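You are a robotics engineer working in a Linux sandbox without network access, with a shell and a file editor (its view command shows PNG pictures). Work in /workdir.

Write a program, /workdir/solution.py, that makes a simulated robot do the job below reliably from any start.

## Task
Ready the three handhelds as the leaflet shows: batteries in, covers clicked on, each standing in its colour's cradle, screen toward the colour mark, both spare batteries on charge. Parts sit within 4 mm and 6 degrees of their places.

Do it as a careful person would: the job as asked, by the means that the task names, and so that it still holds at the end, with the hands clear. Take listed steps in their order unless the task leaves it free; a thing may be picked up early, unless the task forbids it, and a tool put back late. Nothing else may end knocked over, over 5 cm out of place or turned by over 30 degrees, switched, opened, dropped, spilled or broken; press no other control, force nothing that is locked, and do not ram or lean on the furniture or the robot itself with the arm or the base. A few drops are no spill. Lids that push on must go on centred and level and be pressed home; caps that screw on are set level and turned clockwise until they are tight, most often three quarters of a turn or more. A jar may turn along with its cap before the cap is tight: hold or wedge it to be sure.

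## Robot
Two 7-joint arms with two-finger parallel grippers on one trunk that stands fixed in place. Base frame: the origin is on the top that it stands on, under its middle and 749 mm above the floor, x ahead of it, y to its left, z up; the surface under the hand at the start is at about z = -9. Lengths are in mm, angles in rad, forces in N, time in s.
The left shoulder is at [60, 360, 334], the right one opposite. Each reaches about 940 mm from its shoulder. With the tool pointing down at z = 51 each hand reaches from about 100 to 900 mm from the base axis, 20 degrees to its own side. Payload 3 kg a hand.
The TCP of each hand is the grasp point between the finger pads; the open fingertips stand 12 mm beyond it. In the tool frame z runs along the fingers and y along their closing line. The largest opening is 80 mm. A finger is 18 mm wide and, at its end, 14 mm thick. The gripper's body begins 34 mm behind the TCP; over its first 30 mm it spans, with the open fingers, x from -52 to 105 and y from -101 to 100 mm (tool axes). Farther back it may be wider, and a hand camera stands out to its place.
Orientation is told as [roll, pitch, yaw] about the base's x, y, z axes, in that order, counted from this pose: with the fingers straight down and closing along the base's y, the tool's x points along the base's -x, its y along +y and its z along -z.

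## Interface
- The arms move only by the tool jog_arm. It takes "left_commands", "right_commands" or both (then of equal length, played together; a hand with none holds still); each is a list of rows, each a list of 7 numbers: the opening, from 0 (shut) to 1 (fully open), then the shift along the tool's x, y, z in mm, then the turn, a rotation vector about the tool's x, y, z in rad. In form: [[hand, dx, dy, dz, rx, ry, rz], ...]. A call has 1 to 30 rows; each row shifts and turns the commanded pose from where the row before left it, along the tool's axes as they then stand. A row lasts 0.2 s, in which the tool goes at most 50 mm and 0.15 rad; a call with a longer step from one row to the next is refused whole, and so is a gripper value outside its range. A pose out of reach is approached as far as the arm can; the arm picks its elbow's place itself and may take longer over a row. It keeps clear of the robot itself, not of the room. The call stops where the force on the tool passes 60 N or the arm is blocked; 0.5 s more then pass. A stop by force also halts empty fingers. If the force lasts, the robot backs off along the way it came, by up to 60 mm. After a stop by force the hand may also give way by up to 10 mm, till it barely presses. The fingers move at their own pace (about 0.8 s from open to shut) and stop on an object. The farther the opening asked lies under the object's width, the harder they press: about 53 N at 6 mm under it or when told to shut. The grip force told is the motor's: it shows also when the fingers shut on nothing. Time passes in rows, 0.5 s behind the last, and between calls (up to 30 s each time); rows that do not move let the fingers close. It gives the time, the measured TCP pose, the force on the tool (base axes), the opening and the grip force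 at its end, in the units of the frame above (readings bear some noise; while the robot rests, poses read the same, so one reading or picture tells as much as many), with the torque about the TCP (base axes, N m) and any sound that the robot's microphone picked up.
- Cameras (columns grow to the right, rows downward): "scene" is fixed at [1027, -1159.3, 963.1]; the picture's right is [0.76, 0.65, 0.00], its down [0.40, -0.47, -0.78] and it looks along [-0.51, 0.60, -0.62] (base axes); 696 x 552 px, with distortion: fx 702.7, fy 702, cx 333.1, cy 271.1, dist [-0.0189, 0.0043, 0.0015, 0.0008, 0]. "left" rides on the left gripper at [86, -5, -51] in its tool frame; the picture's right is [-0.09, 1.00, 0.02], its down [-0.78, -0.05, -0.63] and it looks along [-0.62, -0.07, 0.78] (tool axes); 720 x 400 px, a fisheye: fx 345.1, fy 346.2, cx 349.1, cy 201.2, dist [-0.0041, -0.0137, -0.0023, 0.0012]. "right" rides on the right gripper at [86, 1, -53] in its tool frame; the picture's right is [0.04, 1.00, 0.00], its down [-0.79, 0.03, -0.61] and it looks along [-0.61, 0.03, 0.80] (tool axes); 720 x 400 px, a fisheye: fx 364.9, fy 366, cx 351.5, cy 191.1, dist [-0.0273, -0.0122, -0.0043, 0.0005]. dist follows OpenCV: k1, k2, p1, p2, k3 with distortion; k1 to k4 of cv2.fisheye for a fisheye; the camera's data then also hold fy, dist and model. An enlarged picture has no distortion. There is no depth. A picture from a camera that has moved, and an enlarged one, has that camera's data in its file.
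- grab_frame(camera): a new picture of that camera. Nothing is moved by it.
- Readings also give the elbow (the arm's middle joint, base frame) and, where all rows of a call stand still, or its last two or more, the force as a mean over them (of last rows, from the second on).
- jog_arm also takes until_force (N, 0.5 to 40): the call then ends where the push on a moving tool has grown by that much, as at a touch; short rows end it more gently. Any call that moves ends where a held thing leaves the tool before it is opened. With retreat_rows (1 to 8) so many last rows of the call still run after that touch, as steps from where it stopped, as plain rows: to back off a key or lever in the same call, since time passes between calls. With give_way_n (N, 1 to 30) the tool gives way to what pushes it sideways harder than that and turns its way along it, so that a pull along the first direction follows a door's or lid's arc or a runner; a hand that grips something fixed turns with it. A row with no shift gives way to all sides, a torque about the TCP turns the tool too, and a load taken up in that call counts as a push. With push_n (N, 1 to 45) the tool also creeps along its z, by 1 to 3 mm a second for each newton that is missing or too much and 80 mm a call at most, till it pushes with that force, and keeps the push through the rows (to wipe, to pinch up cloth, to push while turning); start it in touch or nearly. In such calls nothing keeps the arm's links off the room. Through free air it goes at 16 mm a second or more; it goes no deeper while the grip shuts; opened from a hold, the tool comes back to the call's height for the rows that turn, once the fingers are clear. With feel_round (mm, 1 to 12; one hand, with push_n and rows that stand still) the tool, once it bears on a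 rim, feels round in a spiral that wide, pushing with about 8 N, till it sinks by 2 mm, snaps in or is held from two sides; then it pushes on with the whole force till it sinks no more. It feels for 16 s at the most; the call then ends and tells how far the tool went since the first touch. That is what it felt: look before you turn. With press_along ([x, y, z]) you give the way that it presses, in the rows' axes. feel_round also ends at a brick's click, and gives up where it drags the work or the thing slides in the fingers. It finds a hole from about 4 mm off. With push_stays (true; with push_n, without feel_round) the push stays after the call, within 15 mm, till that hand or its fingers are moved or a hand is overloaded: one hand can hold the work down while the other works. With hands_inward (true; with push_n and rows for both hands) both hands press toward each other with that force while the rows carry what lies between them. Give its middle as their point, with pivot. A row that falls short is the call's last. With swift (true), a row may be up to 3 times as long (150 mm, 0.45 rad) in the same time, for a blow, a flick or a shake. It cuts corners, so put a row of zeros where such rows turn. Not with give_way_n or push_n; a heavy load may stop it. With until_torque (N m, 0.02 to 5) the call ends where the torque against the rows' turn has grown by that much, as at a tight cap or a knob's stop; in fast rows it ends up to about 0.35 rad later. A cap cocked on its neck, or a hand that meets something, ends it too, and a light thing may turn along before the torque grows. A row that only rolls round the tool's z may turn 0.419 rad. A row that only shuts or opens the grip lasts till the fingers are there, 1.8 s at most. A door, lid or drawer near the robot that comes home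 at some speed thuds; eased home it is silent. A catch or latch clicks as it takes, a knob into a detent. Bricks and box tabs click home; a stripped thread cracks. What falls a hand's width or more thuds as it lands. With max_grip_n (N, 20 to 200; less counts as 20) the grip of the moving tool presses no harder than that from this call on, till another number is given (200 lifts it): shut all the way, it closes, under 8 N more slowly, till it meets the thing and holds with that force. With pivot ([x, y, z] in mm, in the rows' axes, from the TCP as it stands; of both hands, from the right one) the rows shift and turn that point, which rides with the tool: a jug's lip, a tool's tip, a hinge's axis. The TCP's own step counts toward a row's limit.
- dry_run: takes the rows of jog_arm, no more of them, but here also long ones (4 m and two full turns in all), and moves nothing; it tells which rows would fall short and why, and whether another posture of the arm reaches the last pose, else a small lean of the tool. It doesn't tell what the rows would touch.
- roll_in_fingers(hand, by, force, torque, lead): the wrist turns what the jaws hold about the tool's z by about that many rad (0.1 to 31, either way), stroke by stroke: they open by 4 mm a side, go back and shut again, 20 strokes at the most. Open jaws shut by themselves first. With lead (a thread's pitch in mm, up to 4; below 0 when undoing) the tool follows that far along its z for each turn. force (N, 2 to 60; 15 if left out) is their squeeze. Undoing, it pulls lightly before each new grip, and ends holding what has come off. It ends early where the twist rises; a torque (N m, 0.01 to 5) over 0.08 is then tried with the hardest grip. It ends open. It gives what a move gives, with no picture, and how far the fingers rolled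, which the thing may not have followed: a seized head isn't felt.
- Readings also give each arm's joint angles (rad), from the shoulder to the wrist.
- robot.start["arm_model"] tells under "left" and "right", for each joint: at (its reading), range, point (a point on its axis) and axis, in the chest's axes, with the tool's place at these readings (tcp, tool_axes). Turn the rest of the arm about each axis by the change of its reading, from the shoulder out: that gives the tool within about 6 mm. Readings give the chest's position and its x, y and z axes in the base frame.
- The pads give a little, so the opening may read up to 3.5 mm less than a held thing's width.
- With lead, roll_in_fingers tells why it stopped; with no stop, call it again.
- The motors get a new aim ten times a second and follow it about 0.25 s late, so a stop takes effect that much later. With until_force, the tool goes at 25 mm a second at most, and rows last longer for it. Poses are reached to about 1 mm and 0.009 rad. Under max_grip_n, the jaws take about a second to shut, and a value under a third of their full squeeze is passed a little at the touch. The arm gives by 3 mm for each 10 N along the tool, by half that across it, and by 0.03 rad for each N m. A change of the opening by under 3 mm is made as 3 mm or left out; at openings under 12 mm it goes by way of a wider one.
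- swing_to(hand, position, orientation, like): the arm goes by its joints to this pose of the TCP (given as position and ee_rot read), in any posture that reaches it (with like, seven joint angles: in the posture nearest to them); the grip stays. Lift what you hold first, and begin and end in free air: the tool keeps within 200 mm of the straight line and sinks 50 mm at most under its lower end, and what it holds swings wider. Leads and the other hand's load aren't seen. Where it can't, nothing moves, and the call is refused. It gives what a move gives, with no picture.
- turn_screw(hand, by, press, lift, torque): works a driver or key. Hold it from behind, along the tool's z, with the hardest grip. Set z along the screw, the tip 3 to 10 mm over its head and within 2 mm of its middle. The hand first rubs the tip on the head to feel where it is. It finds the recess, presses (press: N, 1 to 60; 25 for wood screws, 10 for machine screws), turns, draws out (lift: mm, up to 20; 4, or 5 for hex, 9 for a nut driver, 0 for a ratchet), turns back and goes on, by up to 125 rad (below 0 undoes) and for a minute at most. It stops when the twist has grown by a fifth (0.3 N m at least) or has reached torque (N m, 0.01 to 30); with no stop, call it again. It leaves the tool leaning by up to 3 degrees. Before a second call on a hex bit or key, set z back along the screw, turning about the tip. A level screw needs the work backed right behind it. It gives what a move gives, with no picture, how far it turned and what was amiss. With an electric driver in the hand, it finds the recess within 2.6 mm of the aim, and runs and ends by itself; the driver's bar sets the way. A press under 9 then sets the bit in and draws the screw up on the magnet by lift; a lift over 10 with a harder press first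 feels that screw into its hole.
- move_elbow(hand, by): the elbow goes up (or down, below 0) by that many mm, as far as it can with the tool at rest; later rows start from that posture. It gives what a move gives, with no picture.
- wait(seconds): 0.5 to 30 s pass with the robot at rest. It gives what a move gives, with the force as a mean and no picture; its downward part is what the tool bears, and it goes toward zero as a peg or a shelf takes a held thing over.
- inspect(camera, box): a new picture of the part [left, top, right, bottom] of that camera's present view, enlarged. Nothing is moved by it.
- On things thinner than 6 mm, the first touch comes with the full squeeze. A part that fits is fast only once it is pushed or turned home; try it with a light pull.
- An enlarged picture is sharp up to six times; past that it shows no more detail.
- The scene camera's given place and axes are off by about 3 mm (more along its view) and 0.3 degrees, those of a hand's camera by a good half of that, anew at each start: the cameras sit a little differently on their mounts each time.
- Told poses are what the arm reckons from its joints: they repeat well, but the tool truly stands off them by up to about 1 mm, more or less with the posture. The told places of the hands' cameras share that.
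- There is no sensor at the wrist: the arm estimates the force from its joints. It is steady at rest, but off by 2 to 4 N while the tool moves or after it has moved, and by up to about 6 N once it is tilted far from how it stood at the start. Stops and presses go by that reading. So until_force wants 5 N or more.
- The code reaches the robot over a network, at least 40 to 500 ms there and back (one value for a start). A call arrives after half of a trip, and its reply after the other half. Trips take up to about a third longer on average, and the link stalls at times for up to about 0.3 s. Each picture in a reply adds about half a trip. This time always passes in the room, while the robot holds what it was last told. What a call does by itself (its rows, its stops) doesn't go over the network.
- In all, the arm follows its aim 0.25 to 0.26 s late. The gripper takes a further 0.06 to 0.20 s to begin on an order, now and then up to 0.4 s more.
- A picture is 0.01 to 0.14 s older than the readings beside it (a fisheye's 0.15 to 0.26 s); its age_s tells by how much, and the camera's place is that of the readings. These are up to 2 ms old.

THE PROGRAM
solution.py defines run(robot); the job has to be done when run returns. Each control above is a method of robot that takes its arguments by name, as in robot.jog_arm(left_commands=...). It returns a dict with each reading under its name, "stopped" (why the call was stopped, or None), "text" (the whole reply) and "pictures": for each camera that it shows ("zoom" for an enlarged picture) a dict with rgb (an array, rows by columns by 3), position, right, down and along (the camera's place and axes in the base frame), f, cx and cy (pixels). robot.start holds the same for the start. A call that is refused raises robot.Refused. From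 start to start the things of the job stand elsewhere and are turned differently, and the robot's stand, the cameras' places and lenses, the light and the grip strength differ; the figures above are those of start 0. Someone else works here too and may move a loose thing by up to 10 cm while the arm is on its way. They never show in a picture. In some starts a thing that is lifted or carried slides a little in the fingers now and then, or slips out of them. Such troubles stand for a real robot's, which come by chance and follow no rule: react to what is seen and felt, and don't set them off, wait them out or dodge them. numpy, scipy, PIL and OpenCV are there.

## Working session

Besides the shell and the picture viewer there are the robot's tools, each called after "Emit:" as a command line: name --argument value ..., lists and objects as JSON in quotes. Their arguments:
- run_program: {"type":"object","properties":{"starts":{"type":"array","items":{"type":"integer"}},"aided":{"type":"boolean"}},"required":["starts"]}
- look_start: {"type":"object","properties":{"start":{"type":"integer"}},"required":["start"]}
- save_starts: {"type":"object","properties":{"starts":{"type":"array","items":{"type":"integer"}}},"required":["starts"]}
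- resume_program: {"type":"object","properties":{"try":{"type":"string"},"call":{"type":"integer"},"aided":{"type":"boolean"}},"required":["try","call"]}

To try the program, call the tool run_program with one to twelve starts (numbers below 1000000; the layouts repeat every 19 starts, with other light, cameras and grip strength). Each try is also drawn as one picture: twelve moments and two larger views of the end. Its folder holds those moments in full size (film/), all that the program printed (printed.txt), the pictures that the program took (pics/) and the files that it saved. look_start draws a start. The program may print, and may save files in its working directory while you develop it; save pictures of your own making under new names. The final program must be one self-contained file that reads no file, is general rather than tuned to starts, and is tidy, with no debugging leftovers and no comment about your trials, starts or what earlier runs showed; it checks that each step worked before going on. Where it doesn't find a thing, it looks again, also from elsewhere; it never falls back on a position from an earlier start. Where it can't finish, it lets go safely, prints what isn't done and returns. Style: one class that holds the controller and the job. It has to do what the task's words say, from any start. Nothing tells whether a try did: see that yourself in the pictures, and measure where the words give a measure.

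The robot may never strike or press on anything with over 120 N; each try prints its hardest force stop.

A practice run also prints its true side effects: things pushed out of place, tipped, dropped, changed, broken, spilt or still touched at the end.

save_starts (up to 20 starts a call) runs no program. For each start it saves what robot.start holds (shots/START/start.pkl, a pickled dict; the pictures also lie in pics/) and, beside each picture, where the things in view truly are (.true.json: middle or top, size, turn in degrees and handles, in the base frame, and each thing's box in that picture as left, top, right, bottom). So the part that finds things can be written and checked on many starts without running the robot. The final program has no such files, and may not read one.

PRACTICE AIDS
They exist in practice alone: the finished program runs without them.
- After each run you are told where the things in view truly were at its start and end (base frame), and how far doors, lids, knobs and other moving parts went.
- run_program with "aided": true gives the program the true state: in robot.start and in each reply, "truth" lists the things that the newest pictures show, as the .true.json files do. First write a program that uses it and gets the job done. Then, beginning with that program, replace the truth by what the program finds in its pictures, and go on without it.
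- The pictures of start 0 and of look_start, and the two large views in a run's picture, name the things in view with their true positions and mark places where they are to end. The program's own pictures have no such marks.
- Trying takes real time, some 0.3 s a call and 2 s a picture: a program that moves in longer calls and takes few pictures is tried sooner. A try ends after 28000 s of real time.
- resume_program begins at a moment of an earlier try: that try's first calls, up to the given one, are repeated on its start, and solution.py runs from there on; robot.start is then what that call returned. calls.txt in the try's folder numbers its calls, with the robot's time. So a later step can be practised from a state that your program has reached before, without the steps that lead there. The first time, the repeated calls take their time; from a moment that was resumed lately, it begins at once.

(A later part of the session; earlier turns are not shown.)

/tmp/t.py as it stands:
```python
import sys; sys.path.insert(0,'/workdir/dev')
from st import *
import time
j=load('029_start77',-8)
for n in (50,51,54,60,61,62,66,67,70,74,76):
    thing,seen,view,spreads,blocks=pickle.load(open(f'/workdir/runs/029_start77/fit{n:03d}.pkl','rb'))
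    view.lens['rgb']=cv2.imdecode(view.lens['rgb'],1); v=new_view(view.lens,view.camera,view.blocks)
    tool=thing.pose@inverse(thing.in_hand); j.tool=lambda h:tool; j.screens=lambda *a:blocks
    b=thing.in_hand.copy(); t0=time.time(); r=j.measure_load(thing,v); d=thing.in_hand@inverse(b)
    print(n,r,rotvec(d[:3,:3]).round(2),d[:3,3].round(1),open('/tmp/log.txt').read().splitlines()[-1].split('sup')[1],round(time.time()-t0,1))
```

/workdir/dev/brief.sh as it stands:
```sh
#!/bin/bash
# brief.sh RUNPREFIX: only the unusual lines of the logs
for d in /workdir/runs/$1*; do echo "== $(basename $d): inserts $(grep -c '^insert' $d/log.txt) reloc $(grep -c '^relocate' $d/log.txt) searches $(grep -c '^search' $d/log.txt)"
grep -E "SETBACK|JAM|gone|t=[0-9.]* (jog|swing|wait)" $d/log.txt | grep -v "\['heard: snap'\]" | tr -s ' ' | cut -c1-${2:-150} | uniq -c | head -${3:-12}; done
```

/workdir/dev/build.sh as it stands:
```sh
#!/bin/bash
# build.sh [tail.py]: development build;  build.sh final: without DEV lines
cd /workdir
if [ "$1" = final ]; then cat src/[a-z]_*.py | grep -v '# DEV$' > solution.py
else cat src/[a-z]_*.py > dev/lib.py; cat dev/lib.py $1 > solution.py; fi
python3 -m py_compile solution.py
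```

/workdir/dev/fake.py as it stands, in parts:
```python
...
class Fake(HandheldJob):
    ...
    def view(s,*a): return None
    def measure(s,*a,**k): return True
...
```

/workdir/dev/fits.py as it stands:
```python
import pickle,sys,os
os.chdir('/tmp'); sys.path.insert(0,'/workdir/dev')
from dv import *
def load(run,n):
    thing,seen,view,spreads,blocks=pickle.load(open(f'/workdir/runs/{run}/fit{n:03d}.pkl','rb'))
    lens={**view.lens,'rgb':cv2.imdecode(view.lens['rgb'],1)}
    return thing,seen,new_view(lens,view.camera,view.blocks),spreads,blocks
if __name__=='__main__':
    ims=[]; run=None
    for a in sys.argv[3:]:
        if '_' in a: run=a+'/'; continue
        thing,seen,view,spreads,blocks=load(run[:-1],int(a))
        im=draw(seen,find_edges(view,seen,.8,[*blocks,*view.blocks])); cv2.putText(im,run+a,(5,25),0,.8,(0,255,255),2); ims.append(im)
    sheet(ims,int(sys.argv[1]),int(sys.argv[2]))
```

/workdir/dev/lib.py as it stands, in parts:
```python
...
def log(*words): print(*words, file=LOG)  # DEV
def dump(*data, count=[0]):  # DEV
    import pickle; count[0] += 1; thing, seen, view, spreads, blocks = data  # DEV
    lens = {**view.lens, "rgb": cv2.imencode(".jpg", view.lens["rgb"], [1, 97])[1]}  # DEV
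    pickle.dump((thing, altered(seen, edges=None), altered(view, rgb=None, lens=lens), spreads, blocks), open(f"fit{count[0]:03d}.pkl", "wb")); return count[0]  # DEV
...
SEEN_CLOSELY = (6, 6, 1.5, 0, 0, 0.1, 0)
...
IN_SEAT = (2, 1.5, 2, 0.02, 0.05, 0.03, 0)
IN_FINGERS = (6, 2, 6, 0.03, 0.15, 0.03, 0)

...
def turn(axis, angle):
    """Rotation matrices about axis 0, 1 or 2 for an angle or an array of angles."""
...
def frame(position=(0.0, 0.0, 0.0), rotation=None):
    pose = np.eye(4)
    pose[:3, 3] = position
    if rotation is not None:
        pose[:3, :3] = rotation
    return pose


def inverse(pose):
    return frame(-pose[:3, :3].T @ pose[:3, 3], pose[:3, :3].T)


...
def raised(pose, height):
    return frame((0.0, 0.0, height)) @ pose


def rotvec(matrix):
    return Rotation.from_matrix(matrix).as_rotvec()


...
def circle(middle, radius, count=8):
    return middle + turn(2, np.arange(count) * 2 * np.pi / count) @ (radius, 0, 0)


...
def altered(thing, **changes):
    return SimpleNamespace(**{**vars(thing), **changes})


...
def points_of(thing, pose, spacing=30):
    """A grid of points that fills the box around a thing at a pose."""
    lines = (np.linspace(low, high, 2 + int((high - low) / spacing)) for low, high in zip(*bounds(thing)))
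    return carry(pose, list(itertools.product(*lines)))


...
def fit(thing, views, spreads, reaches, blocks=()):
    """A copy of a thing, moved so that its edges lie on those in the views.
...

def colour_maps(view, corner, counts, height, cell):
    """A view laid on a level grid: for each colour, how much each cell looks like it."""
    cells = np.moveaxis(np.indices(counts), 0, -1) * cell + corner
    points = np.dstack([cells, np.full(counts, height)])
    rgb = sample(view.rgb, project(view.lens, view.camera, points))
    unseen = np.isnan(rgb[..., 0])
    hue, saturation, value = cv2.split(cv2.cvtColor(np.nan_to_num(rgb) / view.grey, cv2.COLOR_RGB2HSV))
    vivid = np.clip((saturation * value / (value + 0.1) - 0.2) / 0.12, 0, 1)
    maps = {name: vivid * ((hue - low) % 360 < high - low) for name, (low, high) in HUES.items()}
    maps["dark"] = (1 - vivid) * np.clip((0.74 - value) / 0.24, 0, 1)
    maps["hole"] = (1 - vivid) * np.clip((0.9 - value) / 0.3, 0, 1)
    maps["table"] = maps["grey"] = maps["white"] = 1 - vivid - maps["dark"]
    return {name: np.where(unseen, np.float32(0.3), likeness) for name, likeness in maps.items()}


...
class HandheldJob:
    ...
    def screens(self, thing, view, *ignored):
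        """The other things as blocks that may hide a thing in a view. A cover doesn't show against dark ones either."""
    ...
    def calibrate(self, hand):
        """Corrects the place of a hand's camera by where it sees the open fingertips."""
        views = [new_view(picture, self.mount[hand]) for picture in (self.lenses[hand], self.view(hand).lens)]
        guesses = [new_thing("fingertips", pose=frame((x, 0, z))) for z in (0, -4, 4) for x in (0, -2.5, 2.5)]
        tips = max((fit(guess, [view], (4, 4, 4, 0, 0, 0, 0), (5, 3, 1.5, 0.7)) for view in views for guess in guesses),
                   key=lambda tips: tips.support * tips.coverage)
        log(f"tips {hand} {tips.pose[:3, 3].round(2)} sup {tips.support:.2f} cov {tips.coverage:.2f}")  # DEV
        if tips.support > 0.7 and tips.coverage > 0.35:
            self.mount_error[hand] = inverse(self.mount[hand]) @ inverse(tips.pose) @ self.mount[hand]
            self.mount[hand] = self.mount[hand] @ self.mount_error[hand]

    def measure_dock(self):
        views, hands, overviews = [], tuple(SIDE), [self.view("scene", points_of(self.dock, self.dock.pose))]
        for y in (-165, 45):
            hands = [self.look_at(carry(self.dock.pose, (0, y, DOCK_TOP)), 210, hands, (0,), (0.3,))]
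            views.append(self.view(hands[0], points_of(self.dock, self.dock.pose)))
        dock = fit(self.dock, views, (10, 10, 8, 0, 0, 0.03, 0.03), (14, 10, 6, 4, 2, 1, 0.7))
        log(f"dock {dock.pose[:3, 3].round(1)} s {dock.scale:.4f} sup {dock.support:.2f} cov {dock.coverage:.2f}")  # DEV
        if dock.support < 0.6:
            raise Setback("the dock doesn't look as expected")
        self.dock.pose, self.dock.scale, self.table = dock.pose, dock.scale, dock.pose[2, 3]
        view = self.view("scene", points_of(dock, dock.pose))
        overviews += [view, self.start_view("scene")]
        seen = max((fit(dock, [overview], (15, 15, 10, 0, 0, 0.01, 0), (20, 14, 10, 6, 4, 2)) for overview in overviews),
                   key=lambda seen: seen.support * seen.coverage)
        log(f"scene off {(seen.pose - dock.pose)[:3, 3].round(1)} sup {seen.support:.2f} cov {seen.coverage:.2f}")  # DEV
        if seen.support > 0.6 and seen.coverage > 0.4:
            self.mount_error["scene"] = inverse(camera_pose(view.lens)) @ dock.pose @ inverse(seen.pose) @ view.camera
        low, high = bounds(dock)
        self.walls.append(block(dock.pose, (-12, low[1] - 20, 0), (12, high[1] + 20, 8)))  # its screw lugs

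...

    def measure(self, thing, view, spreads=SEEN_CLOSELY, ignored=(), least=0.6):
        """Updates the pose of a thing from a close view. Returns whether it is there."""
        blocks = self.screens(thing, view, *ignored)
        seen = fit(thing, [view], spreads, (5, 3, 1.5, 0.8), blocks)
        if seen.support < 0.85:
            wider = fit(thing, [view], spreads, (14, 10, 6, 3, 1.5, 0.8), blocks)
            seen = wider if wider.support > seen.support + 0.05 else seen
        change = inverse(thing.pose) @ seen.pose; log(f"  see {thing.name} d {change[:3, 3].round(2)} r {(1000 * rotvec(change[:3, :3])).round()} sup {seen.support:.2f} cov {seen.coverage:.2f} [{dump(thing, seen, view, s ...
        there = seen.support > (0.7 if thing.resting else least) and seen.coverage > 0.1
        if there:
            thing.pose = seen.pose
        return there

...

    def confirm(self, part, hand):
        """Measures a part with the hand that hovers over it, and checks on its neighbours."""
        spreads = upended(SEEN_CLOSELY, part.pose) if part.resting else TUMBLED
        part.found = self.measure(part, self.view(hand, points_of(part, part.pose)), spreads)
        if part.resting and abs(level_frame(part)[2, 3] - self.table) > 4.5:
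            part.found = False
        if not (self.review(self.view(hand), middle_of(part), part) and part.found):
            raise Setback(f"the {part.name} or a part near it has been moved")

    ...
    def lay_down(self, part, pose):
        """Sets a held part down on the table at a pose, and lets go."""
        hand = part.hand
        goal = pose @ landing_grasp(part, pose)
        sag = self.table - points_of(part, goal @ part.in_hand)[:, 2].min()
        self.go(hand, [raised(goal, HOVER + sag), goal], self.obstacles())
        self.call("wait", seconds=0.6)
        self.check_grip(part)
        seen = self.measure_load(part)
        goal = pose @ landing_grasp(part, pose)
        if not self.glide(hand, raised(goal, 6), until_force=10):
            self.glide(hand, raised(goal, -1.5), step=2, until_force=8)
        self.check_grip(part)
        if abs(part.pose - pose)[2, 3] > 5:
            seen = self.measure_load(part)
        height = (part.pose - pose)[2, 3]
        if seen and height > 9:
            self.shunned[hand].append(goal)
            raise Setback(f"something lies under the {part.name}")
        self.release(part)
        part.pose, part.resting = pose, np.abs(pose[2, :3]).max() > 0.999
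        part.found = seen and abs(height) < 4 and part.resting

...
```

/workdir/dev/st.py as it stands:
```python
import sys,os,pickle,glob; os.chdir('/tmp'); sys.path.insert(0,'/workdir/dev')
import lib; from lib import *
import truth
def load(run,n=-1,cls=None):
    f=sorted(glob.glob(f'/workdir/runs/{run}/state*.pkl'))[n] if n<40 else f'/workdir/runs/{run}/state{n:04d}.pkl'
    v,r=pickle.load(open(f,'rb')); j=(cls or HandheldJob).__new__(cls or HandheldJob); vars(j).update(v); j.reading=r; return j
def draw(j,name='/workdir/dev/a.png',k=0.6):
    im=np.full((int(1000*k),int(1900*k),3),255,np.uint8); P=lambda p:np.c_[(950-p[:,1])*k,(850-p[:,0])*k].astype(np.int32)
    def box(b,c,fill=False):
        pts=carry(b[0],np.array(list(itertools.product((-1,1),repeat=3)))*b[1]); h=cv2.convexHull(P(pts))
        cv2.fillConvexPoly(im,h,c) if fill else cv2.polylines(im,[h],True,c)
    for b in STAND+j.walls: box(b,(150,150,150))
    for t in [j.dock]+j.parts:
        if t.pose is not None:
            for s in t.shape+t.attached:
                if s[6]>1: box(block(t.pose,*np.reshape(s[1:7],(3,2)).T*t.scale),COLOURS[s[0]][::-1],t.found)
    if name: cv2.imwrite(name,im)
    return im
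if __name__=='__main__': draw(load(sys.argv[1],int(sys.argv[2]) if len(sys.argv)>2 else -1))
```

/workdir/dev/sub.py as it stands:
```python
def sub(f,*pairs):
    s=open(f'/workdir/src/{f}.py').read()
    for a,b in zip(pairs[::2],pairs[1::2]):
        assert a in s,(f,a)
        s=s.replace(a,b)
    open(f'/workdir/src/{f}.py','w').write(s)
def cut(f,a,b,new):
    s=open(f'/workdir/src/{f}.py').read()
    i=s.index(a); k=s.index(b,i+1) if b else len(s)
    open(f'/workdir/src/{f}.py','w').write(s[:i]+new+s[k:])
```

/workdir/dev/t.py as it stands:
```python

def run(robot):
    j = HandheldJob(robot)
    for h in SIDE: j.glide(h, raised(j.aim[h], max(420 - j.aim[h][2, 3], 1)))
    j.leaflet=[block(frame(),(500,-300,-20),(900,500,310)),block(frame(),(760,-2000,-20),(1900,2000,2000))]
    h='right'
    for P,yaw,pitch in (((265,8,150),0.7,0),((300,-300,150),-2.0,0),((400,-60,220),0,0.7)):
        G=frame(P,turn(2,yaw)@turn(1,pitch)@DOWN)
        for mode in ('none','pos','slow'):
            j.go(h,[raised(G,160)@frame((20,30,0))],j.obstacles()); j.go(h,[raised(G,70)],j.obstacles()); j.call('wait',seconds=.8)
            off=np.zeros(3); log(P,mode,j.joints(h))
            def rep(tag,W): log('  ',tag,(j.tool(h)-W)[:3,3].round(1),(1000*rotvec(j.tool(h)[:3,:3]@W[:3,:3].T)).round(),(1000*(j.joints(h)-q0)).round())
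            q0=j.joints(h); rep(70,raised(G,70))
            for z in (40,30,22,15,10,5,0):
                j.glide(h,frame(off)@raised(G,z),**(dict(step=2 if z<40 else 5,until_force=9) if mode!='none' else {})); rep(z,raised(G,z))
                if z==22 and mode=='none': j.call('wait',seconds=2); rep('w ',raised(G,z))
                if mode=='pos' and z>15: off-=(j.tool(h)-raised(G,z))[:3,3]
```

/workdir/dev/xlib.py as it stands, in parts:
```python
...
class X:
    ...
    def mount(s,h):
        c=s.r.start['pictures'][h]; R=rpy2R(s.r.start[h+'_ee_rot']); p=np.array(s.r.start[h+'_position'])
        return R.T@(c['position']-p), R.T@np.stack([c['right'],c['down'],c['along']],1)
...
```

```bash
cd /workdir; python3 - <<'E'
exec(open('dev/sub.py').read())
cut('g_look','    def measure(self','    def confirm','''    def measure(self, thing, view, spreads=SEEN_CLOSELY, ignored=(), guesses=()):
        """Updates the pose of a thing from a close view. Returns whether it is there, or else at one of the guessed poses."""
        blocks = self.screens(thing, view, *ignored)
        seen = fit(thing, [view], spreads, (5, 3, 1.5, 0.8), blocks)
        for guess in (thing.pose, *guesses):
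            if seen.support < 0.85:
                other = fit(altered(thing, pose=guess), [view], spreads, (14, 10, 6, 3, 1.5, 0.8)[guess is not thing.pose:], blocks)
                seen = other if other.support > seen.support + 0.05 and other.coverage > 0.6 * seen.coverage else seen
        change = inverse(thing.pose) @ seen.pose; log(f"  see {thing.name} d {change[:3, 3].round(2)} r {(1000 * rotvec(change[:3, :3])).round()} sup {seen.support:.2f} cov {seen.coverage:.2f} [{dump(thing, seen, view, spreads, blocks)}]")  # DEV
        there = seen.support > (0.7 if thing.resting else 0.6) and seen.coverage > 0.1
        if there:
            thing.pose = seen.pose
        return there

    def measure_load(self, part, view=None):
        """Updates how a part sits in the fingers, where it may have swivelled. Returns whether it was seen there."""
        tool = self.tool(part.hand)
        part.pose = tool @ part.in_hand
        swivels = sorted(0.15 * (np.arange(-10, 11) if part.kind == "handheld" else np.arange(-2, 3)), key=abs)
        seen = self.measure(part, view or self.view(part.hand, points_of(part, part.pose)), IN_FINGERS,
                            guesses=[tool @ frame(rotation=turn(1, angle)) @ part.in_hand for angle in swivels])
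        part.in_hand = inverse(tool) @ part.pose
        return seen

''')
sub('g_look','''            self.mount_error[hand] = inverse(self.mount[hand]) @ inverse(tips.pose) @ self.mount[hand]
            self.mount[hand] = self.mount[hand] @ self.mount_error[hand]
''','''            error = inverse(self.mount[hand]) @ inverse(tips.pose) @ self.mount[hand]
            self.mount[hand], self.mount_error[hand] = self.mount[hand] @ error, self.mount_error[hand] @ error
''','''        dock = fit(self.dock, views, (10, 10, 8, 0, 0, 0.03, 0.03), (14, 10, 6, 4, 2, 1, 0.7))
''','''        guesses = [altered(self.dock, pose=self.dock.pose @ frame(shift)) for shift in (0, *circle(0, 12, 6))]
        dock = best_fit(fit(guess, views, (10, 10, 8, 0, 0, 0.03, 0.03), (14, 10, 6, 4, 2, 1, 0.7)) for guess in guesses)
''','''        tips = max((fit(guess, [view], (4, 4, 4, 0, 0, 0, 0), (5, 3, 1.5, 0.7)) for view in views for guess in guesses),
                   key=lambda tips: tips.support * tips.coverage)
''','''        tips = best_fit(fit(guess, [view], (4, 4, 4, 0, 0, 0, 0), (5, 3, 1.5, 0.7)) for view in views for guess in guesses)
''','''        seen = max((fit(dock, [overview], (15, 15, 10, 0, 0, 0.01, 0), (20, 14, 10, 6, 4, 2)) for overview in overviews),
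                   key=lambda seen: seen.support * seen.coverage)
''','''        seen = best_fit(fit(dock, [overview], (15, 15, 10, 0, 0, 0.01, 0), (20, 14, 10, 6, 4, 2)) for overview in overviews)
''','- self.table) > 4.5:','- self.table) > 7:')
sub('e_vision','''def colour_maps(''','''def best_fit(fits):
    return max(fits, key=lambda seen: seen.support * seen.coverage)


def colour_maps(''')
sub('i_handle','raised(goal, -1.5), step=2, until_force=8','raised(goal, -1.5), step=1, until_force=8')
E
dev/build.sh; python3 /tmp/t.py; grep -h -A1 "insert cover" runs/0{21,25,29,30}*/log.txt | grep "see cover" | sed 's/.*sup//' | awk '{print $1}' | sort -n | head -30 | tr '\n' ' '; grep -h "^tips" runs/0{21,25,29,30}*/log.txt | sed 's/.*sup//' | awk '{print $1*$3}' | sort -n | head -10 | tr '\n' ' '; python3 dev/fits.py 3 330 030_start96 21 25 && cp dev/a.png /tmp/a1.png && python3 dev/fits.py 3 330 030_start78 19 && python3 -c "
import cv2,numpy as np
cv2.imwrite('dev/a.png',np.hstack([cv2.imread('/tmp/a1.png')[:,:660],cv2.imread('dev/a.png')[:,:330]]))"
```

```text
50 True [-0.  -0.4 -0. ] [1.9 0.5 5.2]  0.93 cov 0.87 [1] 0.6
51 True [-0.  -0.4 -0. ] [1.8 0.8 4.9]  0.96 cov 0.87 [2] 0.6
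54 True [ 0.   -0.01  0.  ] [-0.2  0.3  0.5]  1.00 cov 0.75 [3] 0.1
60 True [-0.   -1.42  0.  ] [-0.8 -0.1  6.4]  0.89 cov 0.83 [4] 1.8
61 False [-0.  0.  0.] [-0.  0.  0.]  0.31 cov 0.60 [5] 2.1
62 False [ 0.  0. -0.] [-0. -0.  0.]  0.43 cov 0.86 [6] 2.1
66 True [ 0.   -0.51  0.  ] [1.5 0.4 6.3]  0.85 cov 0.88 [7] 2.1
67 True [-0.   -0.49  0.  ] [1.6 0.5 6.3]  0.90 cov 0.88 [8] 0.6
70 True [ 0.   -0.54 -0.  ] [1.3 0.4 5.8]  0.86 cov 0.88 [9] 0.7
74 True [-0.01 -0.21  0.  ] [2.  0.4 4.4]  0.97 cov 0.87 [10] 0.4
76 True [-0.01 -0.04  0.  ] [ 1.  -0.3 -0.6]  0.83 cov 0.86 [11] 2.1
0.64 0.66 0.67 0.67 0.68 0.68 0.68 0.69 0.69 0.69 0.70 0.71 0.71 0.72 0.73 0.74 0.74 0.75 0.75 0.75 0.75 0.76 0.76 0.77 0.77 0.78 0.79 0.79 0.79 0.80 0.78 0.78 0.78 0.78 0.78 0.78 0.78 0.8366 0.89 0.89 
```

View /workdir/dev/a.png

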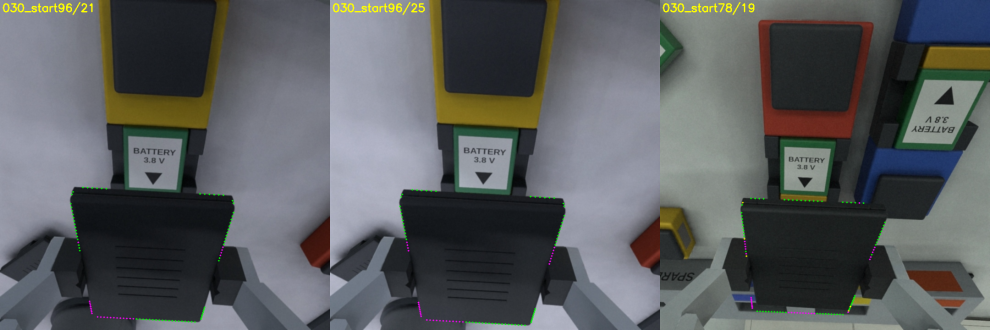

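```bash
cd /workdir && python3 - <<'E'
exec(open('dev/sub.py').read())
sub('g_look','0.7 if thing.resting else 0.6)','0.7 if thing.resting else 0.5)')
sub('c_shapes','IN_FINGERS = (6, 2, 6, 0.03, 0.15, 0.03, 0)','IN_FINGERS = (6, 2, 6, 0.005, 0.15, 0.005, 0)')
E
sed -n 135,147p src/e_vision.py; dev/build.sh; python3 /tmp/t.py | cut -c1-70 | head -5
```

```text
def settle(errors, start, spreads, tolerance, rounds=4):
    """Robust least squares by Gauss-Newton steps. Each unknown is held to zero by its spread; 0 fixes it."""
    values, spreads = np.array(start, float), np.array(spreads, float)
    free = np.flatnonzero(spreads)
    for _ in range(rounds):
        now = errors(values)
        slopes = np.array([(errors(values + 1e-3 * spreads * (np.arange(len(values)) == i)) - now) * 1e3 for i in free])
        weights = 1 / (1 + (now / tolerance) ** 2) ** 2 / (4 * tolerance ** 2)
        step = np.linalg.solve(slopes * weights @ slopes.T + np.eye(len(free)),
                               slopes @ (weights * now) + values[free] / spreads[free])
        values[free] -= step * spreads[free]
    return values

50 True [-0.  -0.4  0. ] [1.9 0.6 5.2]  0.94 cov 0.87 [1] 0.6
51 True [-0.  -0.4 -0. ] [1.8 0.8 4.9]  0.96 cov 0.87 [2] 0.6
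54 True [ 0.   -0.01 -0.  ] [-0.2  0.3  0.5]  1.00 cov 0.75 [3] 0.1
60 True [-0.   -1.42  0.  ] [-0.7 -0.1  6.3]  0.89 cov 0.83 [4] 2.0
61 False [-0.  0.  0.] [-0.  0.  0.]  0.31 cov 0.60 [5] 2.2
```

Emit:
run_program --starts '[64,78,96,79,80,82,84,85,86,87,88,89]'

```text
start 64: the program ran to its end; ended at 777 s after 452 calls; force stops 0; side effects: none; picture: runs/032_start64/film.png
truly, at the start (base frame, mm): red handheld middle [194.0, 233.0, 12.0], turned -88.0 degrees; battery middle [256.0, 37.0, 4.0], turned -176.0 degrees; yellow handheld middle [257.0, 486.0, 12.0], turned -73.0 degrees; battery middle [393.0, 593.0, 4.0], turned 39.0 degrees; blue handheld middle [255.0, 359.0, 12.0], turned -91.0 degrees; battery middle [123.0, 121.0, 4.0], turned 66.0 degrees; battery middle [208.0, 693.0, 4.0], turned -85.0 degrees; battery middle [121.0, 533.0, 4.0], turned -33.0 degrees; battery cover middle [304.0, -142.0, 4.0], turned 49.0 degrees; battery cover middle [517.0, 49.0, 4.0], turned -9.0 degrees; battery cover middle [153.0, -54.0, 4.0], turned 158.0 degrees; leaflet middle [611.0, 465.0, 122.0], turned -87.0 degrees
truly, at the end (base frame, mm): red handheld middle [407.0, 467.0, 89.0], turned 89.0 degrees; yellow handheld middle [405.0, 374.0, 89.0], turned 89.0 degrees; blue handheld middle [403.0, 281.0, 89.0], turned 89.0 degrees; battery middle [398.0, 204.0, 39.0], turned 89.0 degrees; battery middle [397.0, 142.0, 39.0], turned 89.0 degrees; battery cover middle [415.0, 467.0, 78.0], turned -91.0 degrees; battery cover middle [410.0, 281.0, 78.0], turned -91.0 degrees; battery cover middle [412.0, 374.0, 78.0], turned 89.0 degrees

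start 78: the program ran to its end; ended at 1673 s after 946 calls; force stops 0; side effects: none; picture: runs/032_start78/film.png
truly, at the start (base frame, mm): red handheld middle [218.0, -123.0, 11.0], turned 83.0 degrees; battery middle [237.0, -614.0, 3.0], turned -142.0 degrees; yellow handheld middle [296.0, -333.0, 11.0], turned -6.0 degrees; battery middle [147.0, -510.0, 3.0], turned -123.0 degrees; blue handheld middle [197.0, -46.0, 11.0], turned -97.0 degrees; battery middle [236.0, -494.0, 3.0], turned -117.0 degrees; battery middle [296.0, 302.0, 3.0], turned -140.0 degrees; battery middle [142.0, -226.0, 3.0], turned 30.0 degrees; battery cover middle [326.0, 111.0, 4.0], turned 50.0 degrees; battery cover middle [458.0, -496.0, 4.0], turned 167.0 degrees; battery cover middle [142.0, 99.0, 4.0], turned 58.0 degrees; leaflet middle [605.0, -30.0, 131.0], turned -96.0 degrees
truly, at the end (base frame, mm): red handheld middle [218.0, -123.0, 11.0], turned 83.0 degrees; battery middle [237.0, -614.0, 3.0], turned -142.0 degrees; yellow handheld middle [296.0, -333.0, 11.0], turned -6.0 degrees; battery middle [147.0, -510.0, 3.0], turned -123.0 degrees; blue handheld middle [227.0, 210.0, 11.0], turned 0.0 degrees; battery middle [236.0, -494.0, 3.0], turned -117.0 degrees; battery middle [227.0, 199.0, 16.0], turned -1.0 degrees; battery middle [142.0, -226.0, 3.0], turned 30.0 degrees; battery cover middle [326.0, 111.0, 4.0], turned 50.0 degrees; battery cover middle [458.0, -496.0, 4.0], turned 167.0 degrees; battery cover middle [142.0, 99.0, 4.0], turned 58.0 degrees
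Stopped, as moving the parts about doesn't help. Not done: the red handheld's battery, the yellow handheld's battery, the blue handheld's battery, the red handheld's cover, the yellow handheld's cover, the blue handheld's cover, the red handheld in its cradle, the yellow handheld in its cradle, the blue handheld in its cradle, a spare battery, a spare battery.

start 96: the program ran to its end; ended at 998 s after 538 calls; force stops 0; side effects: none; picture: runs/032_start96/film.png
truly, at the start (base frame, mm): red handheld middle [301.0, -186.0, 8.0], turned 89.0 degrees; battery middle [255.0, -102.0, -1.0], turned 44.0 degrees; yellow handheld middle [280.0, 11.0, 8.0], turned -74.0 degrees; battery middle [325.0, -399.0, -1.0], turned 36.0 degrees; blue handheld middle [248.0, -274.0, 8.0], turned 83.0 degrees; battery middle [437.0, -641.0, -1.0], turned 16.0 degrees; battery middle [454.0, -522.0, -1.0], turned 26.0 degrees; battery middle [403.0, 219.0, -1.0], turned 124.0 degrees; battery cover middle [132.0, 219.0, 0.0], turned 101.0 degrees; battery cover middle [112.0, 70.0, 0.0], turned 59.0 degrees; battery cover middle [362.0, -522.0, 0.0], turned -166.0 degrees; leaflet middle [629.0, -261.0, 125.0], turned -79.0 degrees
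truly, at the end (base frame, mm): red handheld middle [422.0, 7.0, 89.0], turned 93.0 degrees; yellow handheld middle [425.0, -89.0, 89.0], turned 93.0 degrees; battery middle [434.0, -330.0, 36.0], turned -88.0 degrees; blue handheld middle [429.0, -185.0, 89.0], turned 92.0 degrees; battery middle [431.0, -266.0, 36.0], turned -87.0 degrees; battery cover middle [437.0, -185.0, 76.0], turned 92.0 degrees; battery cover middle [430.0, 7.0, 76.0], turned 93.0 degrees; battery cover middle [433.0, -89.0, 76.0], turned -87.0 degrees

start 79: the program ran to its end; ended at 719 s after 417 calls; force stops 0; side effects: none; picture: runs/032_start79/film.png
truly, at the start (base frame, mm): battery middle [302.0, -241.0, 2.0], turned 115.0 degrees; yellow handheld middle [200.0, -140.0, 10.0], turned 91.0 degrees; battery middle [237.0, -358.0, 2.0], turned 173.0 degrees; blue handheld middle [293.0, 31.0, 10.0], turned -87.0 degrees; battery middle [341.0, -98.0, 2.0], turned -24.0 degrees; battery middle [296.0, 224.0, 2.0], turned 1.0 degrees; battery middle [411.0, -466.0, 2.0], turned 66.0 degrees; battery cover middle [415.0, 354.0, 3.0], turned 77.0 degrees; battery cover middle [200.0, 133.0, 3.0], turned 38.0 degrees; battery cover middle [399.0, -323.0, 3.0], turned 85.0 degrees; leaflet middle [655.0, 71.0, 139.0], turned -93.0 degrees
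truly, at the end (base frame, mm): red handheld middle [422.0, 116.0, 87.0], turned 92.0 degrees; yellow handheld middle [425.0, 24.0, 87.0], turned 93.0 degrees; battery middle [430.0, -143.0, 37.0], turned -87.0 degrees; blue handheld middle [430.0, -66.0, 87.0], turned 92.0 degrees; battery middle [433.0, -202.0, 37.0], turned -87.0 degrees; battery cover middle [437.0, -66.0, 75.0], turned -88.0 degrees; battery cover middle [433.0, 25.0, 75.0], turned 93.0 degrees

start 80: the program ran to its end; ended at 770 s after 466 calls; force stops 0; side effects: none; picture: runs/032_start80/film.png
truly, at the start (base frame, mm): red handheld middle [255.0, 194.0, 3.0], turned 74.0 degrees; battery middle [293.0, -124.0, -4.0], turned 178.0 degrees; yellow handheld middle [160.0, 57.0, 3.0], turned 85.0 degrees; battery middle [297.0, 74.0, -4.0], turned 173.0 degrees; blue handheld middle [265.0, 283.0, 3.0], turned -107.0 degrees; battery middle [250.0, -212.0, -4.0], turned -61.0 degrees; battery middle [506.0, -120.0, -4.0], turned 66.0 degrees; battery middle [87.0, -103.0, -4.0], turned 8.0 degrees; battery cover middle [354.0, 426.0, -3.0], turned 17.0 degrees; battery cover middle [208.0, 487.0, -3.0], turned -96.0 degrees; battery cover middle [249.0, 662.0, -3.0], turned -101.0 degrees; leaflet middle [597.0, 116.0, 113.0], turned -79.0 degrees
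truly, at the end (base frame, mm): red handheld middle [400.0, 312.0, 74.0], turned 92.0 degrees; yellow handheld middle [402.0, 229.0, 74.0], turned 92.0 degrees; blue handheld middle [405.0, 145.0, 74.0], turned 92.0 degrees; battery middle [405.0, 75.0, 27.0], turned -88.0 degrees; battery middle [406.0, 19.0, 27.0], turned -88.0 degrees; battery cover middle [406.0, 313.0, 63.0], turned 92.0 degrees; battery cover middle [412.0, 145.0, 63.0], turned 92.0 degrees; battery cover middle [409.0, 230.0, 63.0], turned -88.0 degrees

start 82: the program ran to its end; ended at 821 s after 465 calls; force stops 0; side effects: none; picture: runs/032_start82/film.png
truly, at the start (base frame, mm): red handheld middle [372.0, -338.0, 11.0], turned 24.0 degrees; battery middle [234.0, -125.0, 4.0], turned -31.0 degrees; yellow handheld middle [241.0, 200.0, 11.0], turned -94.0 degrees; battery middle [82.0, -125.0, 4.0], turned -66.0 degrees; blue handheld middle [263.0, 60.0, 11.0], turned -95.0 degrees; battery middle [320.0, -96.0, 4.0], turned -140.0 degrees; battery middle [312.0, -18.0, 4.0], turned -101.0 degrees; battery cover middle [85.0, 172.0, 5.0], turned 134.0 degrees; battery cover middle [237.0, 299.0, 5.0], turned 153.0 degrees; battery cover middle [308.0, -452.0, 5.0], turned 32.0 degrees; leaflet middle [659.0, 34.0, 139.0], turned -77.0 degrees
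truly, at the end (base frame, mm): red handheld middle [401.0, 220.0, 82.0], turned 95.0 degrees; yellow handheld middle [407.0, 136.0, 82.0], turned 94.0 degrees; battery middle [420.0, -76.0, 36.0], turned 94.0 degrees; blue handheld middle [414.0, 51.0, 82.0], turned 94.0 degrees; battery middle [415.0, -20.0, 36.0], turned 94.0 degrees; battery cover middle [420.0, 52.0, 72.0], turned -86.0 degrees

start 84: the program ran to its end; ended at 775 s after 442 calls; force stops 0; side effects: none; picture: runs/032_start84/film.png
truly, at the start (base frame, mm): red handheld middle [367.0, -291.0, 5.0], turned 122.0 degrees; battery middle [84.0, 37.0, -3.0], turned -56.0 degrees; yellow handheld middle [311.0, -184.0, 5.0], turned -28.0 degrees; battery middle [397.0, -515.0, -3.0], turned -176.0 degrees; blue handheld middle [57.0, -181.0, 5.0], turned -39.0 degrees; battery middle [559.0, -597.0, -3.0], turned 17.0 degrees; battery middle [359.0, -414.0, -3.0], turned -79.0 degrees; battery middle [193.0, 76.0, -3.0], turned 0.0 degrees; battery cover middle [505.0, -494.0, -2.0], turned 131.0 degrees; battery cover middle [174.0, -11.0, -2.0], turned 136.0 degrees; battery cover middle [760.0, -361.0, -2.0], turned -82.0 degrees; leaflet middle [588.0, 30.0, 116.0], turned -37.0 degrees
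truly, at the end (base frame, mm): red handheld middle [354.0, -24.0, 79.0], turned 129.0 degrees; battery middle [508.0, -221.0, 31.0], turned 129.0 degrees; yellow handheld middle [409.0, -93.0, 79.0], turned 129.0 degrees; blue handheld middle [464.0, -163.0, 79.0], turned 129.0 degrees; battery middle [546.0, -267.0, 31.0], turned -51.0 degrees; battery cover middle [469.0, -158.0, 68.0], turned -51.0 degrees; battery cover middle [414.0, -89.0, 68.0], turned -51.0 degrees; battery cover middle [360.0, -20.0, 68.0], turned -51.0 degrees

start 85: the program ran to its end; ended at 941 s after 491 calls; force stops 0; side effects: none; picture: runs/032_start85/film.png
truly, at the start (base frame, mm): red handheld middle [232.0, 133.0, 13.0], turned 45.0 degrees; battery middle [302.0, -199.0, 6.0], turned -161.0 degrees; yellow handheld middle [231.0, 4.0, 13.0], turned -98.0 degrees; battery middle [443.0, -413.0, 6.0], turned -28.0 degrees; blue handheld middle [206.0, -103.0, 13.0], turned 94.0 degrees; battery middle [211.0, -186.0, 6.0], turned -16.0 degrees; battery middle [473.0, 286.0, 6.0], turned -51.0 degrees; battery middle [298.0, -298.0, 6.0], turned 47.0 degrees; battery cover middle [229.0, 324.0, 7.0], turned -33.0 degrees; battery cover middle [254.0, 411.0, 7.0], turned -19.0 degrees; battery cover middle [305.0, -411.0, 7.0], turned 160.0 degrees; leaflet middle [663.0, -32.0, 137.0], turned -93.0 degrees
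truly, at the end (base frame, mm): red handheld middle [421.0, 146.0, 86.0], turned 83.0 degrees; battery middle [389.0, -97.0, 38.0], turned 83.0 degrees; yellow handheld middle [411.0, 60.0, 86.0], turned 83.0 degrees; blue handheld middle [401.0, -26.0, 86.0], turned 83.0 degrees; battery middle [382.0, -155.0, 38.0], turned 83.0 degrees; battery cover middle [407.0, -27.0, 75.0], turned -97.0 degrees

start 86: the program ran to its end; ended at 697 s after 426 calls; force stops 0; side effects: none; picture: runs/032_start86/film.png
truly, at the start (base frame, mm): red handheld middle [290.0, -175.0, 5.0], turned 91.0 degrees; battery middle [309.0, -491.0, -2.0], turned 1.0 degrees; yellow handheld middle [284.0, -370.0, 5.0], turned 82.0 degrees; battery middle [380.0, -687.0, -2.0], turned -18.0 degrees; blue handheld middle [203.0, -269.0, 5.0], turned 100.0 degrees; battery middle [270.0, 47.0, -2.0], turned -139.0 degrees; battery middle [97.0, -44.0, -2.0], turned 0.0 degrees; battery middle [208.0, -458.0, -2.0], turned 99.0 degrees; battery cover middle [419.0, -630.0, -1.0], turned 64.0 degrees; battery cover middle [439.0, 11.0, -1.0], turned 140.0 degrees; battery cover middle [184.0, -565.0, -1.0], turned 132.0 degrees; leaflet middle [658.0, -320.0, 130.0], turned -100.0 degrees
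truly, at the end (base frame, mm): red handheld middle [415.0, -124.0, 77.0], turned 89.0 degrees; yellow handheld middle [414.0, -210.0, 77.0], turned 89.0 degrees; blue handheld middle [413.0, -295.0, 77.0], turned 89.0 degrees; battery middle [408.0, -367.0, 30.0], turned 89.0 degrees; battery middle [407.0, -425.0, 30.0], turned 89.0 degrees; battery cover middle [422.0, -124.0, 67.0], turned 89.0 degrees; battery cover middle [420.0, -295.0, 67.0], turned 89.0 degrees

start 87: the program ran to its end; ended at 728 s after 451 calls; force stops 0; side effects: none; picture: runs/032_start87/film.png
truly, at the start (base frame, mm): red handheld middle [394.0, 584.0, 14.0], turned 171.0 degrees; battery middle [79.0, 480.0, 6.0], turned -121.0 degrees; yellow handheld middle [246.0, 307.0, 14.0], turned 172.0 degrees; battery middle [318.0, -124.0, 6.0], turned -86.0 degrees; blue handheld middle [179.0, 66.0, 14.0], turned 173.0 degrees; battery middle [338.0, 402.0, 6.0], turned -161.0 degrees; battery middle [300.0, 94.0, 6.0], turned -81.0 degrees; battery middle [532.0, -27.0, 6.0], turned 79.0 degrees; battery cover middle [358.0, -215.0, 7.0], turned -138.0 degrees; battery cover middle [246.0, 440.0, 7.0], turned -86.0 degrees; battery cover middle [348.0, -12.0, 7.0], turned 58.0 degrees; leaflet middle [650.0, 310.0, 135.0], turned -106.0 degrees
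truly, at the end (base frame, mm): red handheld middle [450.0, 397.0, 95.0], turned 87.0 degrees; battery middle [435.0, 125.0, 42.0], turned -93.0 degrees; yellow handheld middle [447.0, 301.0, 95.0], turned 87.0 degrees; blue handheld middle [441.0, 205.0, 95.0], turned 87.0 degrees; battery middle [432.0, 61.0, 42.0], turned -92.0 degrees; battery cover middle [458.0, 397.0, 83.0], turned 87.0 degrees; battery cover middle [454.0, 301.0, 83.0], turned 87.0 degrees; battery cover middle [449.0, 204.0, 83.0], turned -93.0 degrees

start 88: the program ran to its end; ended at 879 s after 460 calls; force stops 0; side effects: none; picture: runs/032_start88/film.png
truly, at the start (base frame, mm): red handheld middle [207.0, 226.0, 10.0], turned 131.0 degrees; battery middle [452.0, -204.0, 2.0], turned 73.0 degrees; yellow handheld middle [294.0, -124.0, 10.0], turned -74.0 degrees; blue handheld middle [305.0, 9.0, 10.0], turned -96.0 degrees; battery middle [231.0, -227.0, 2.0], turned 144.0 degrees; battery middle [378.0, 523.0, 2.0], turned 71.0 degrees; battery middle [320.0, 317.0, 2.0], turned 103.0 degrees; battery cover middle [543.0, -291.0, 3.0], turned 19.0 degrees; battery cover middle [170.0, 476.0, 3.0], turned 168.0 degrees; battery cover middle [330.0, -290.0, 3.0], turned -61.0 degrees; leaflet middle [682.0, -2.0, 121.0], turned -85.0 degrees
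truly, at the end (base frame, mm): red handheld middle [418.0, 229.0, 86.0], turned 97.0 degrees; yellow handheld middle [429.0, 139.0, 86.0], turned 97.0 degrees; battery middle [446.0, -26.0, 36.0], turned 97.0 degrees; blue handheld middle [440.0, 49.0, 86.0], turned 97.0 degrees; battery middle [453.0, -86.0, 36.0], turned 97.0 degrees; battery middle [422.0, 229.0, 74.0], turned 97.0 degrees; battery cover middle [447.0, 50.0, 75.0], turned -83.0 degrees; battery cover middle [425.0, 230.0, 75.0], turned 97.0 degrees; battery cover middle [436.0, 140.0, 75.0], turned -83.0 degrees

start 89: the program ran to its end; ended at 927 s after 477 calls; force stops 1, the hardest at 70 N; side effects: none; picture: runs/032_start89/film.png
truly, at the start (base frame, mm): red handheld middle [291.0, -164.0, 14.0], turned -105.0 degrees; battery middle [465.0, -377.0, 5.0], turned -135.0 degrees; yellow handheld middle [267.0, 14.0, 14.0], turned 71.0 degrees; battery middle [319.0, -340.0, 5.0], turned -65.0 degrees; blue handheld middle [168.0, 206.0, 14.0], turned 135.0 degrees; battery middle [210.0, -278.0, 5.0], turned -13.0 degrees; battery middle [113.0, -231.0, 5.0], turned 105.0 degrees; battery middle [412.0, -297.0, 5.0], turned -121.0 degrees; battery cover middle [300.0, 252.0, 6.0], turned 174.0 degrees; battery cover middle [257.0, 386.0, 6.0], turned -155.0 degrees; battery cover middle [365.0, 426.0, 6.0], turned -156.0 degrees; leaflet middle [616.0, -102.0, 128.0], turned -96.0 degrees
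truly, at the end (base frame, mm): red handheld middle [456.0, 171.0, 95.0], turned 86.0 degrees; yellow handheld middle [448.0, 74.0, 95.0], turned 85.0 degrees; blue handheld middle [440.0, -23.0, 95.0], turned 85.0 degrees; battery middle [426.0, -168.0, 42.0], turned -94.0 degrees; battery middle [431.0, -103.0, 42.0], turned -95.0 degrees; battery cover middle [448.0, -23.0, 83.0], turned -95.0 degrees
```

```bash
cd /workdir; grep -v -E "spot |choose|lower|refused|search" runs/032_start78/log.txt | tr -s ' ' | cut -c1-120 | sed -n 1,44p;  dev/brief.sh 032 110 5 | grep -v "^==.*inserts 11 .*searches [4-8]$"; grep -B3 -A1 "passed its limit" runs/032_start89/log.txt | tr -s ' ' | cut -c1-110
```

```text
dock [407. -88.3 -5. ] s 1.015 sup 0.76 cov 1.00
tips left [0.51 1.75 1.1 ] sup 1.00 cov 1.00
tips right [ 0.67 -1.03 -0.93] sup 1.00 cov 1.00
dock [407.7 -96.5 -4.1] s 1.0082 sup 0.84 cov 0.97
scene off [-3.9 7.7 7.5] sup 0.94 cov 0.96
leaflet 162 [-0.87 0.09 0.49] [[529.0, 166.0, -4.0], [482.0, -261.0, -4.0], [694.0, 147.0, 291.0], [648.0, -279.0, 291.0
pick battery right t=45.0
 see battery d [-1.72 0.13 0.56] r [ 0. 0. -2.] sup 1.00 cov 1.00 [1]
 grip 35.6 of 36.3 [-0.04 0.2 -0.35] [-1.7 1.7 1.7]
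insert battery t=62.9
 see battery d [ 1.61 -0.21 -7.25] r [ 0. 22. -0.] sup 0.97 cov 0.70 [2]
 see blue handheld d [-2.35 0.9 0.33] r [ 0. 0. -1.] sup 1.00 cov 0.53 [3]
 t=72.5 jog_arm ['stopped in row 2 (right hand): the held thing left the tool; the commanded pose is now the measured on
 in [0.27 0.55 6.02] [-1.9 0.9 -0.9]
SETBACK the battery isn't in the fingers
 examine battery [189. -43. 23.] up [ 0.15 -0.03 0.99] resting False sup 0.75 cov 1.00 [4]
relocate blue handheld left [187. -42.] -> [411. 279.] cost 2.70
pick blue handheld left t=90.6
 see blue handheld d [-0.37 -0.37 0.37] r [0. 0. 2.] sup 1.00 cov 0.39 [5]
 grip 56.4 of 56.5 [0.08 0.4 0.29] [ 0. -0.4 1.1]
 see blue handheld d [ 0. -0.16 -0.33] r [0. 0. 3.] sup 0.65 cov 0.60 [6]
 see blue handheld d [ 0.29 -0.11 -0.15] r [-1. -1. 1.] sup 0.75 cov 0.61 [7]
relocate battery left [190. -43.] -> [218. 18.] cost 3.79
pick battery left t=135.9
 see battery d [0. 0. 0.] r [0. 0. 0.] sup 0.00 cov 1.00 [8]
SETBACK the battery or a part near it has been moved
 examine battery [ 170. -512. 21.] up [0.12 0.95 0.3 ] resting False sup 0.21 cov 0.90 [9]
 examine battery [412. 281. 23.] up [0.16 0.13 0.98] resting False sup 0.74 cov 1.00 [10]
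relocate blue handheld right [411. 279.] -> [227. 198.] cost 0.94
pick blue handheld right t=196.5
 see blue handheld d [ 0.64 -1.15 0.75] r [0. 0. 1.] sup 0.99 cov 0.82 [11]
 grip 56.4 of 56.5 [ 0.17 -0.5 0.64] [-0.4 0.9 0.7]
 see blue handheld d [-0.41 -0.17 -0.51] r [-2. -5. 3.] sup 0.97 cov 0.31 [12]
 see blue handheld d [0.24 0.15 0.24] r [-1. -1. 1.] sup 0.93 cov 0.31 [13]
relocate battery right [411. 282.] -> [409. 234.] cost 2.85
pick battery right t=239.1
 see battery d [0. 0. 0.] r [0. 0. 0.] sup 0.00 cov 1.00 [14]
SETBACK the battery or a part near it has been moved
 examine battery [227. 199. 23.] up [-0.04 0.16 0.99] resting False sup 0.85 cov 1.00 [15]
relocate blue handheld right [229. 196.] -> [409. 234.] cost 0.87
pick blue handheld right t=268.1
 see blue handheld d [1.69 0.45 0.75] r [ 0. 0. -3.] sup 0.95 cov 0.88 [16]
 grip 56.4 of 56.5 [ 0.76 -0.27 0.64] [-0.3 2.4 1.2]
 see blue handheld d [ 0.01 0.28 -0.03] r [-2. -3. 2.] sup 0.95 cov 0.30 [17]
      1 SETBACK the battery or a part near it has been moved
== 032_start78: inserts 1 reloc 49 searches 85
      1  t=72.5 jog_arm ['stopped in row 2 (right hand): the held thing left the tool; the commanded pose is now the m
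      1 SETBACK the battery isn't in the fingers
     16 SETBACK the battery or a part near it has been moved
      1  t=1209.9 jog_arm ['stopped in row 5 (right hand): the held thing left the tool; the commanded pose is now the
      1 SETBACK the blue handheld isn't in the fingers
      1 SETBACK the cover or a part near it has been moved
      1  t=375.4 jog_arm ['stopped in row 5 (right hand): the held thing left the tool; the commanded pose is now the 
      1 SETBACK the blue handheld isn't in the fingers
      1  t=401.9 jog_arm ['stopped in row 5 (right hand): the held thing left the tool; the commanded pose is now the 
      1 SETBACK the blue handheld isn't in the fingers
== 032_start85: inserts 12 reloc 6 searches 9
      1 SETBACK the battery or a part near it has been moved
      1  t=248.3 swing_to ['stopped (right hand): the held thing left the tool; the commanded pose is now the measured
      1 SETBACK the right arm was stopped on its way
== 032_start86: inserts 11 reloc 4 searches 3
      1 SETBACK the fingers missed the cover
      1 SETBACK no hand gets at the parts
== 032_start88: inserts 12 reloc 4 searches 7
      1 SETBACK the fingers missed the battery
      1  t=808.8 swing_to ['heard: thud', 'stopped (right hand): the held thing left the tool; the commanded pose is n
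      1 SETBACK the right arm was stopped on its way
      1  t=362.7 jog_arm ['stopped in row 4 (right hand): the force on the tool passed its limit at 70 N (the readings
== 032_start96: inserts 11 reloc 8 searches 11
      1  t=182.4 jog_arm ['stopped in row 5 (right hand): the held thing left the tool; the commanded pose is now the 
      1 SETBACK the battery isn't in the fingers
      1  t=655.1 jog_arm ['stopped in row 6 (left hand): the held thing left the tool; the commanded pose is now the m
      1 SETBACK the red handheld isn't in the fingers
      1  t=936.4 swing_to ['stopped (right hand): the held thing left the tool; the commanded pose is now the measured
 see blue handheld d [-0.51 0.42 0.21] r [ 0. 0. -1.] sup 0.97 cov 0.55 [23]
 lower [ 0.77 -0.14 0.26] [0. 4. 4.]
 in [0.97 0.59 1.47] [-1.1 -0.1 7.6]
 t=362.7 jog_arm ['stopped in row 4 (right hand): the force on the tool passed its limit at 70 N (the readings
 press [ 1.3 1.7 -1.5] [-0.9 1. 0.7] False
```

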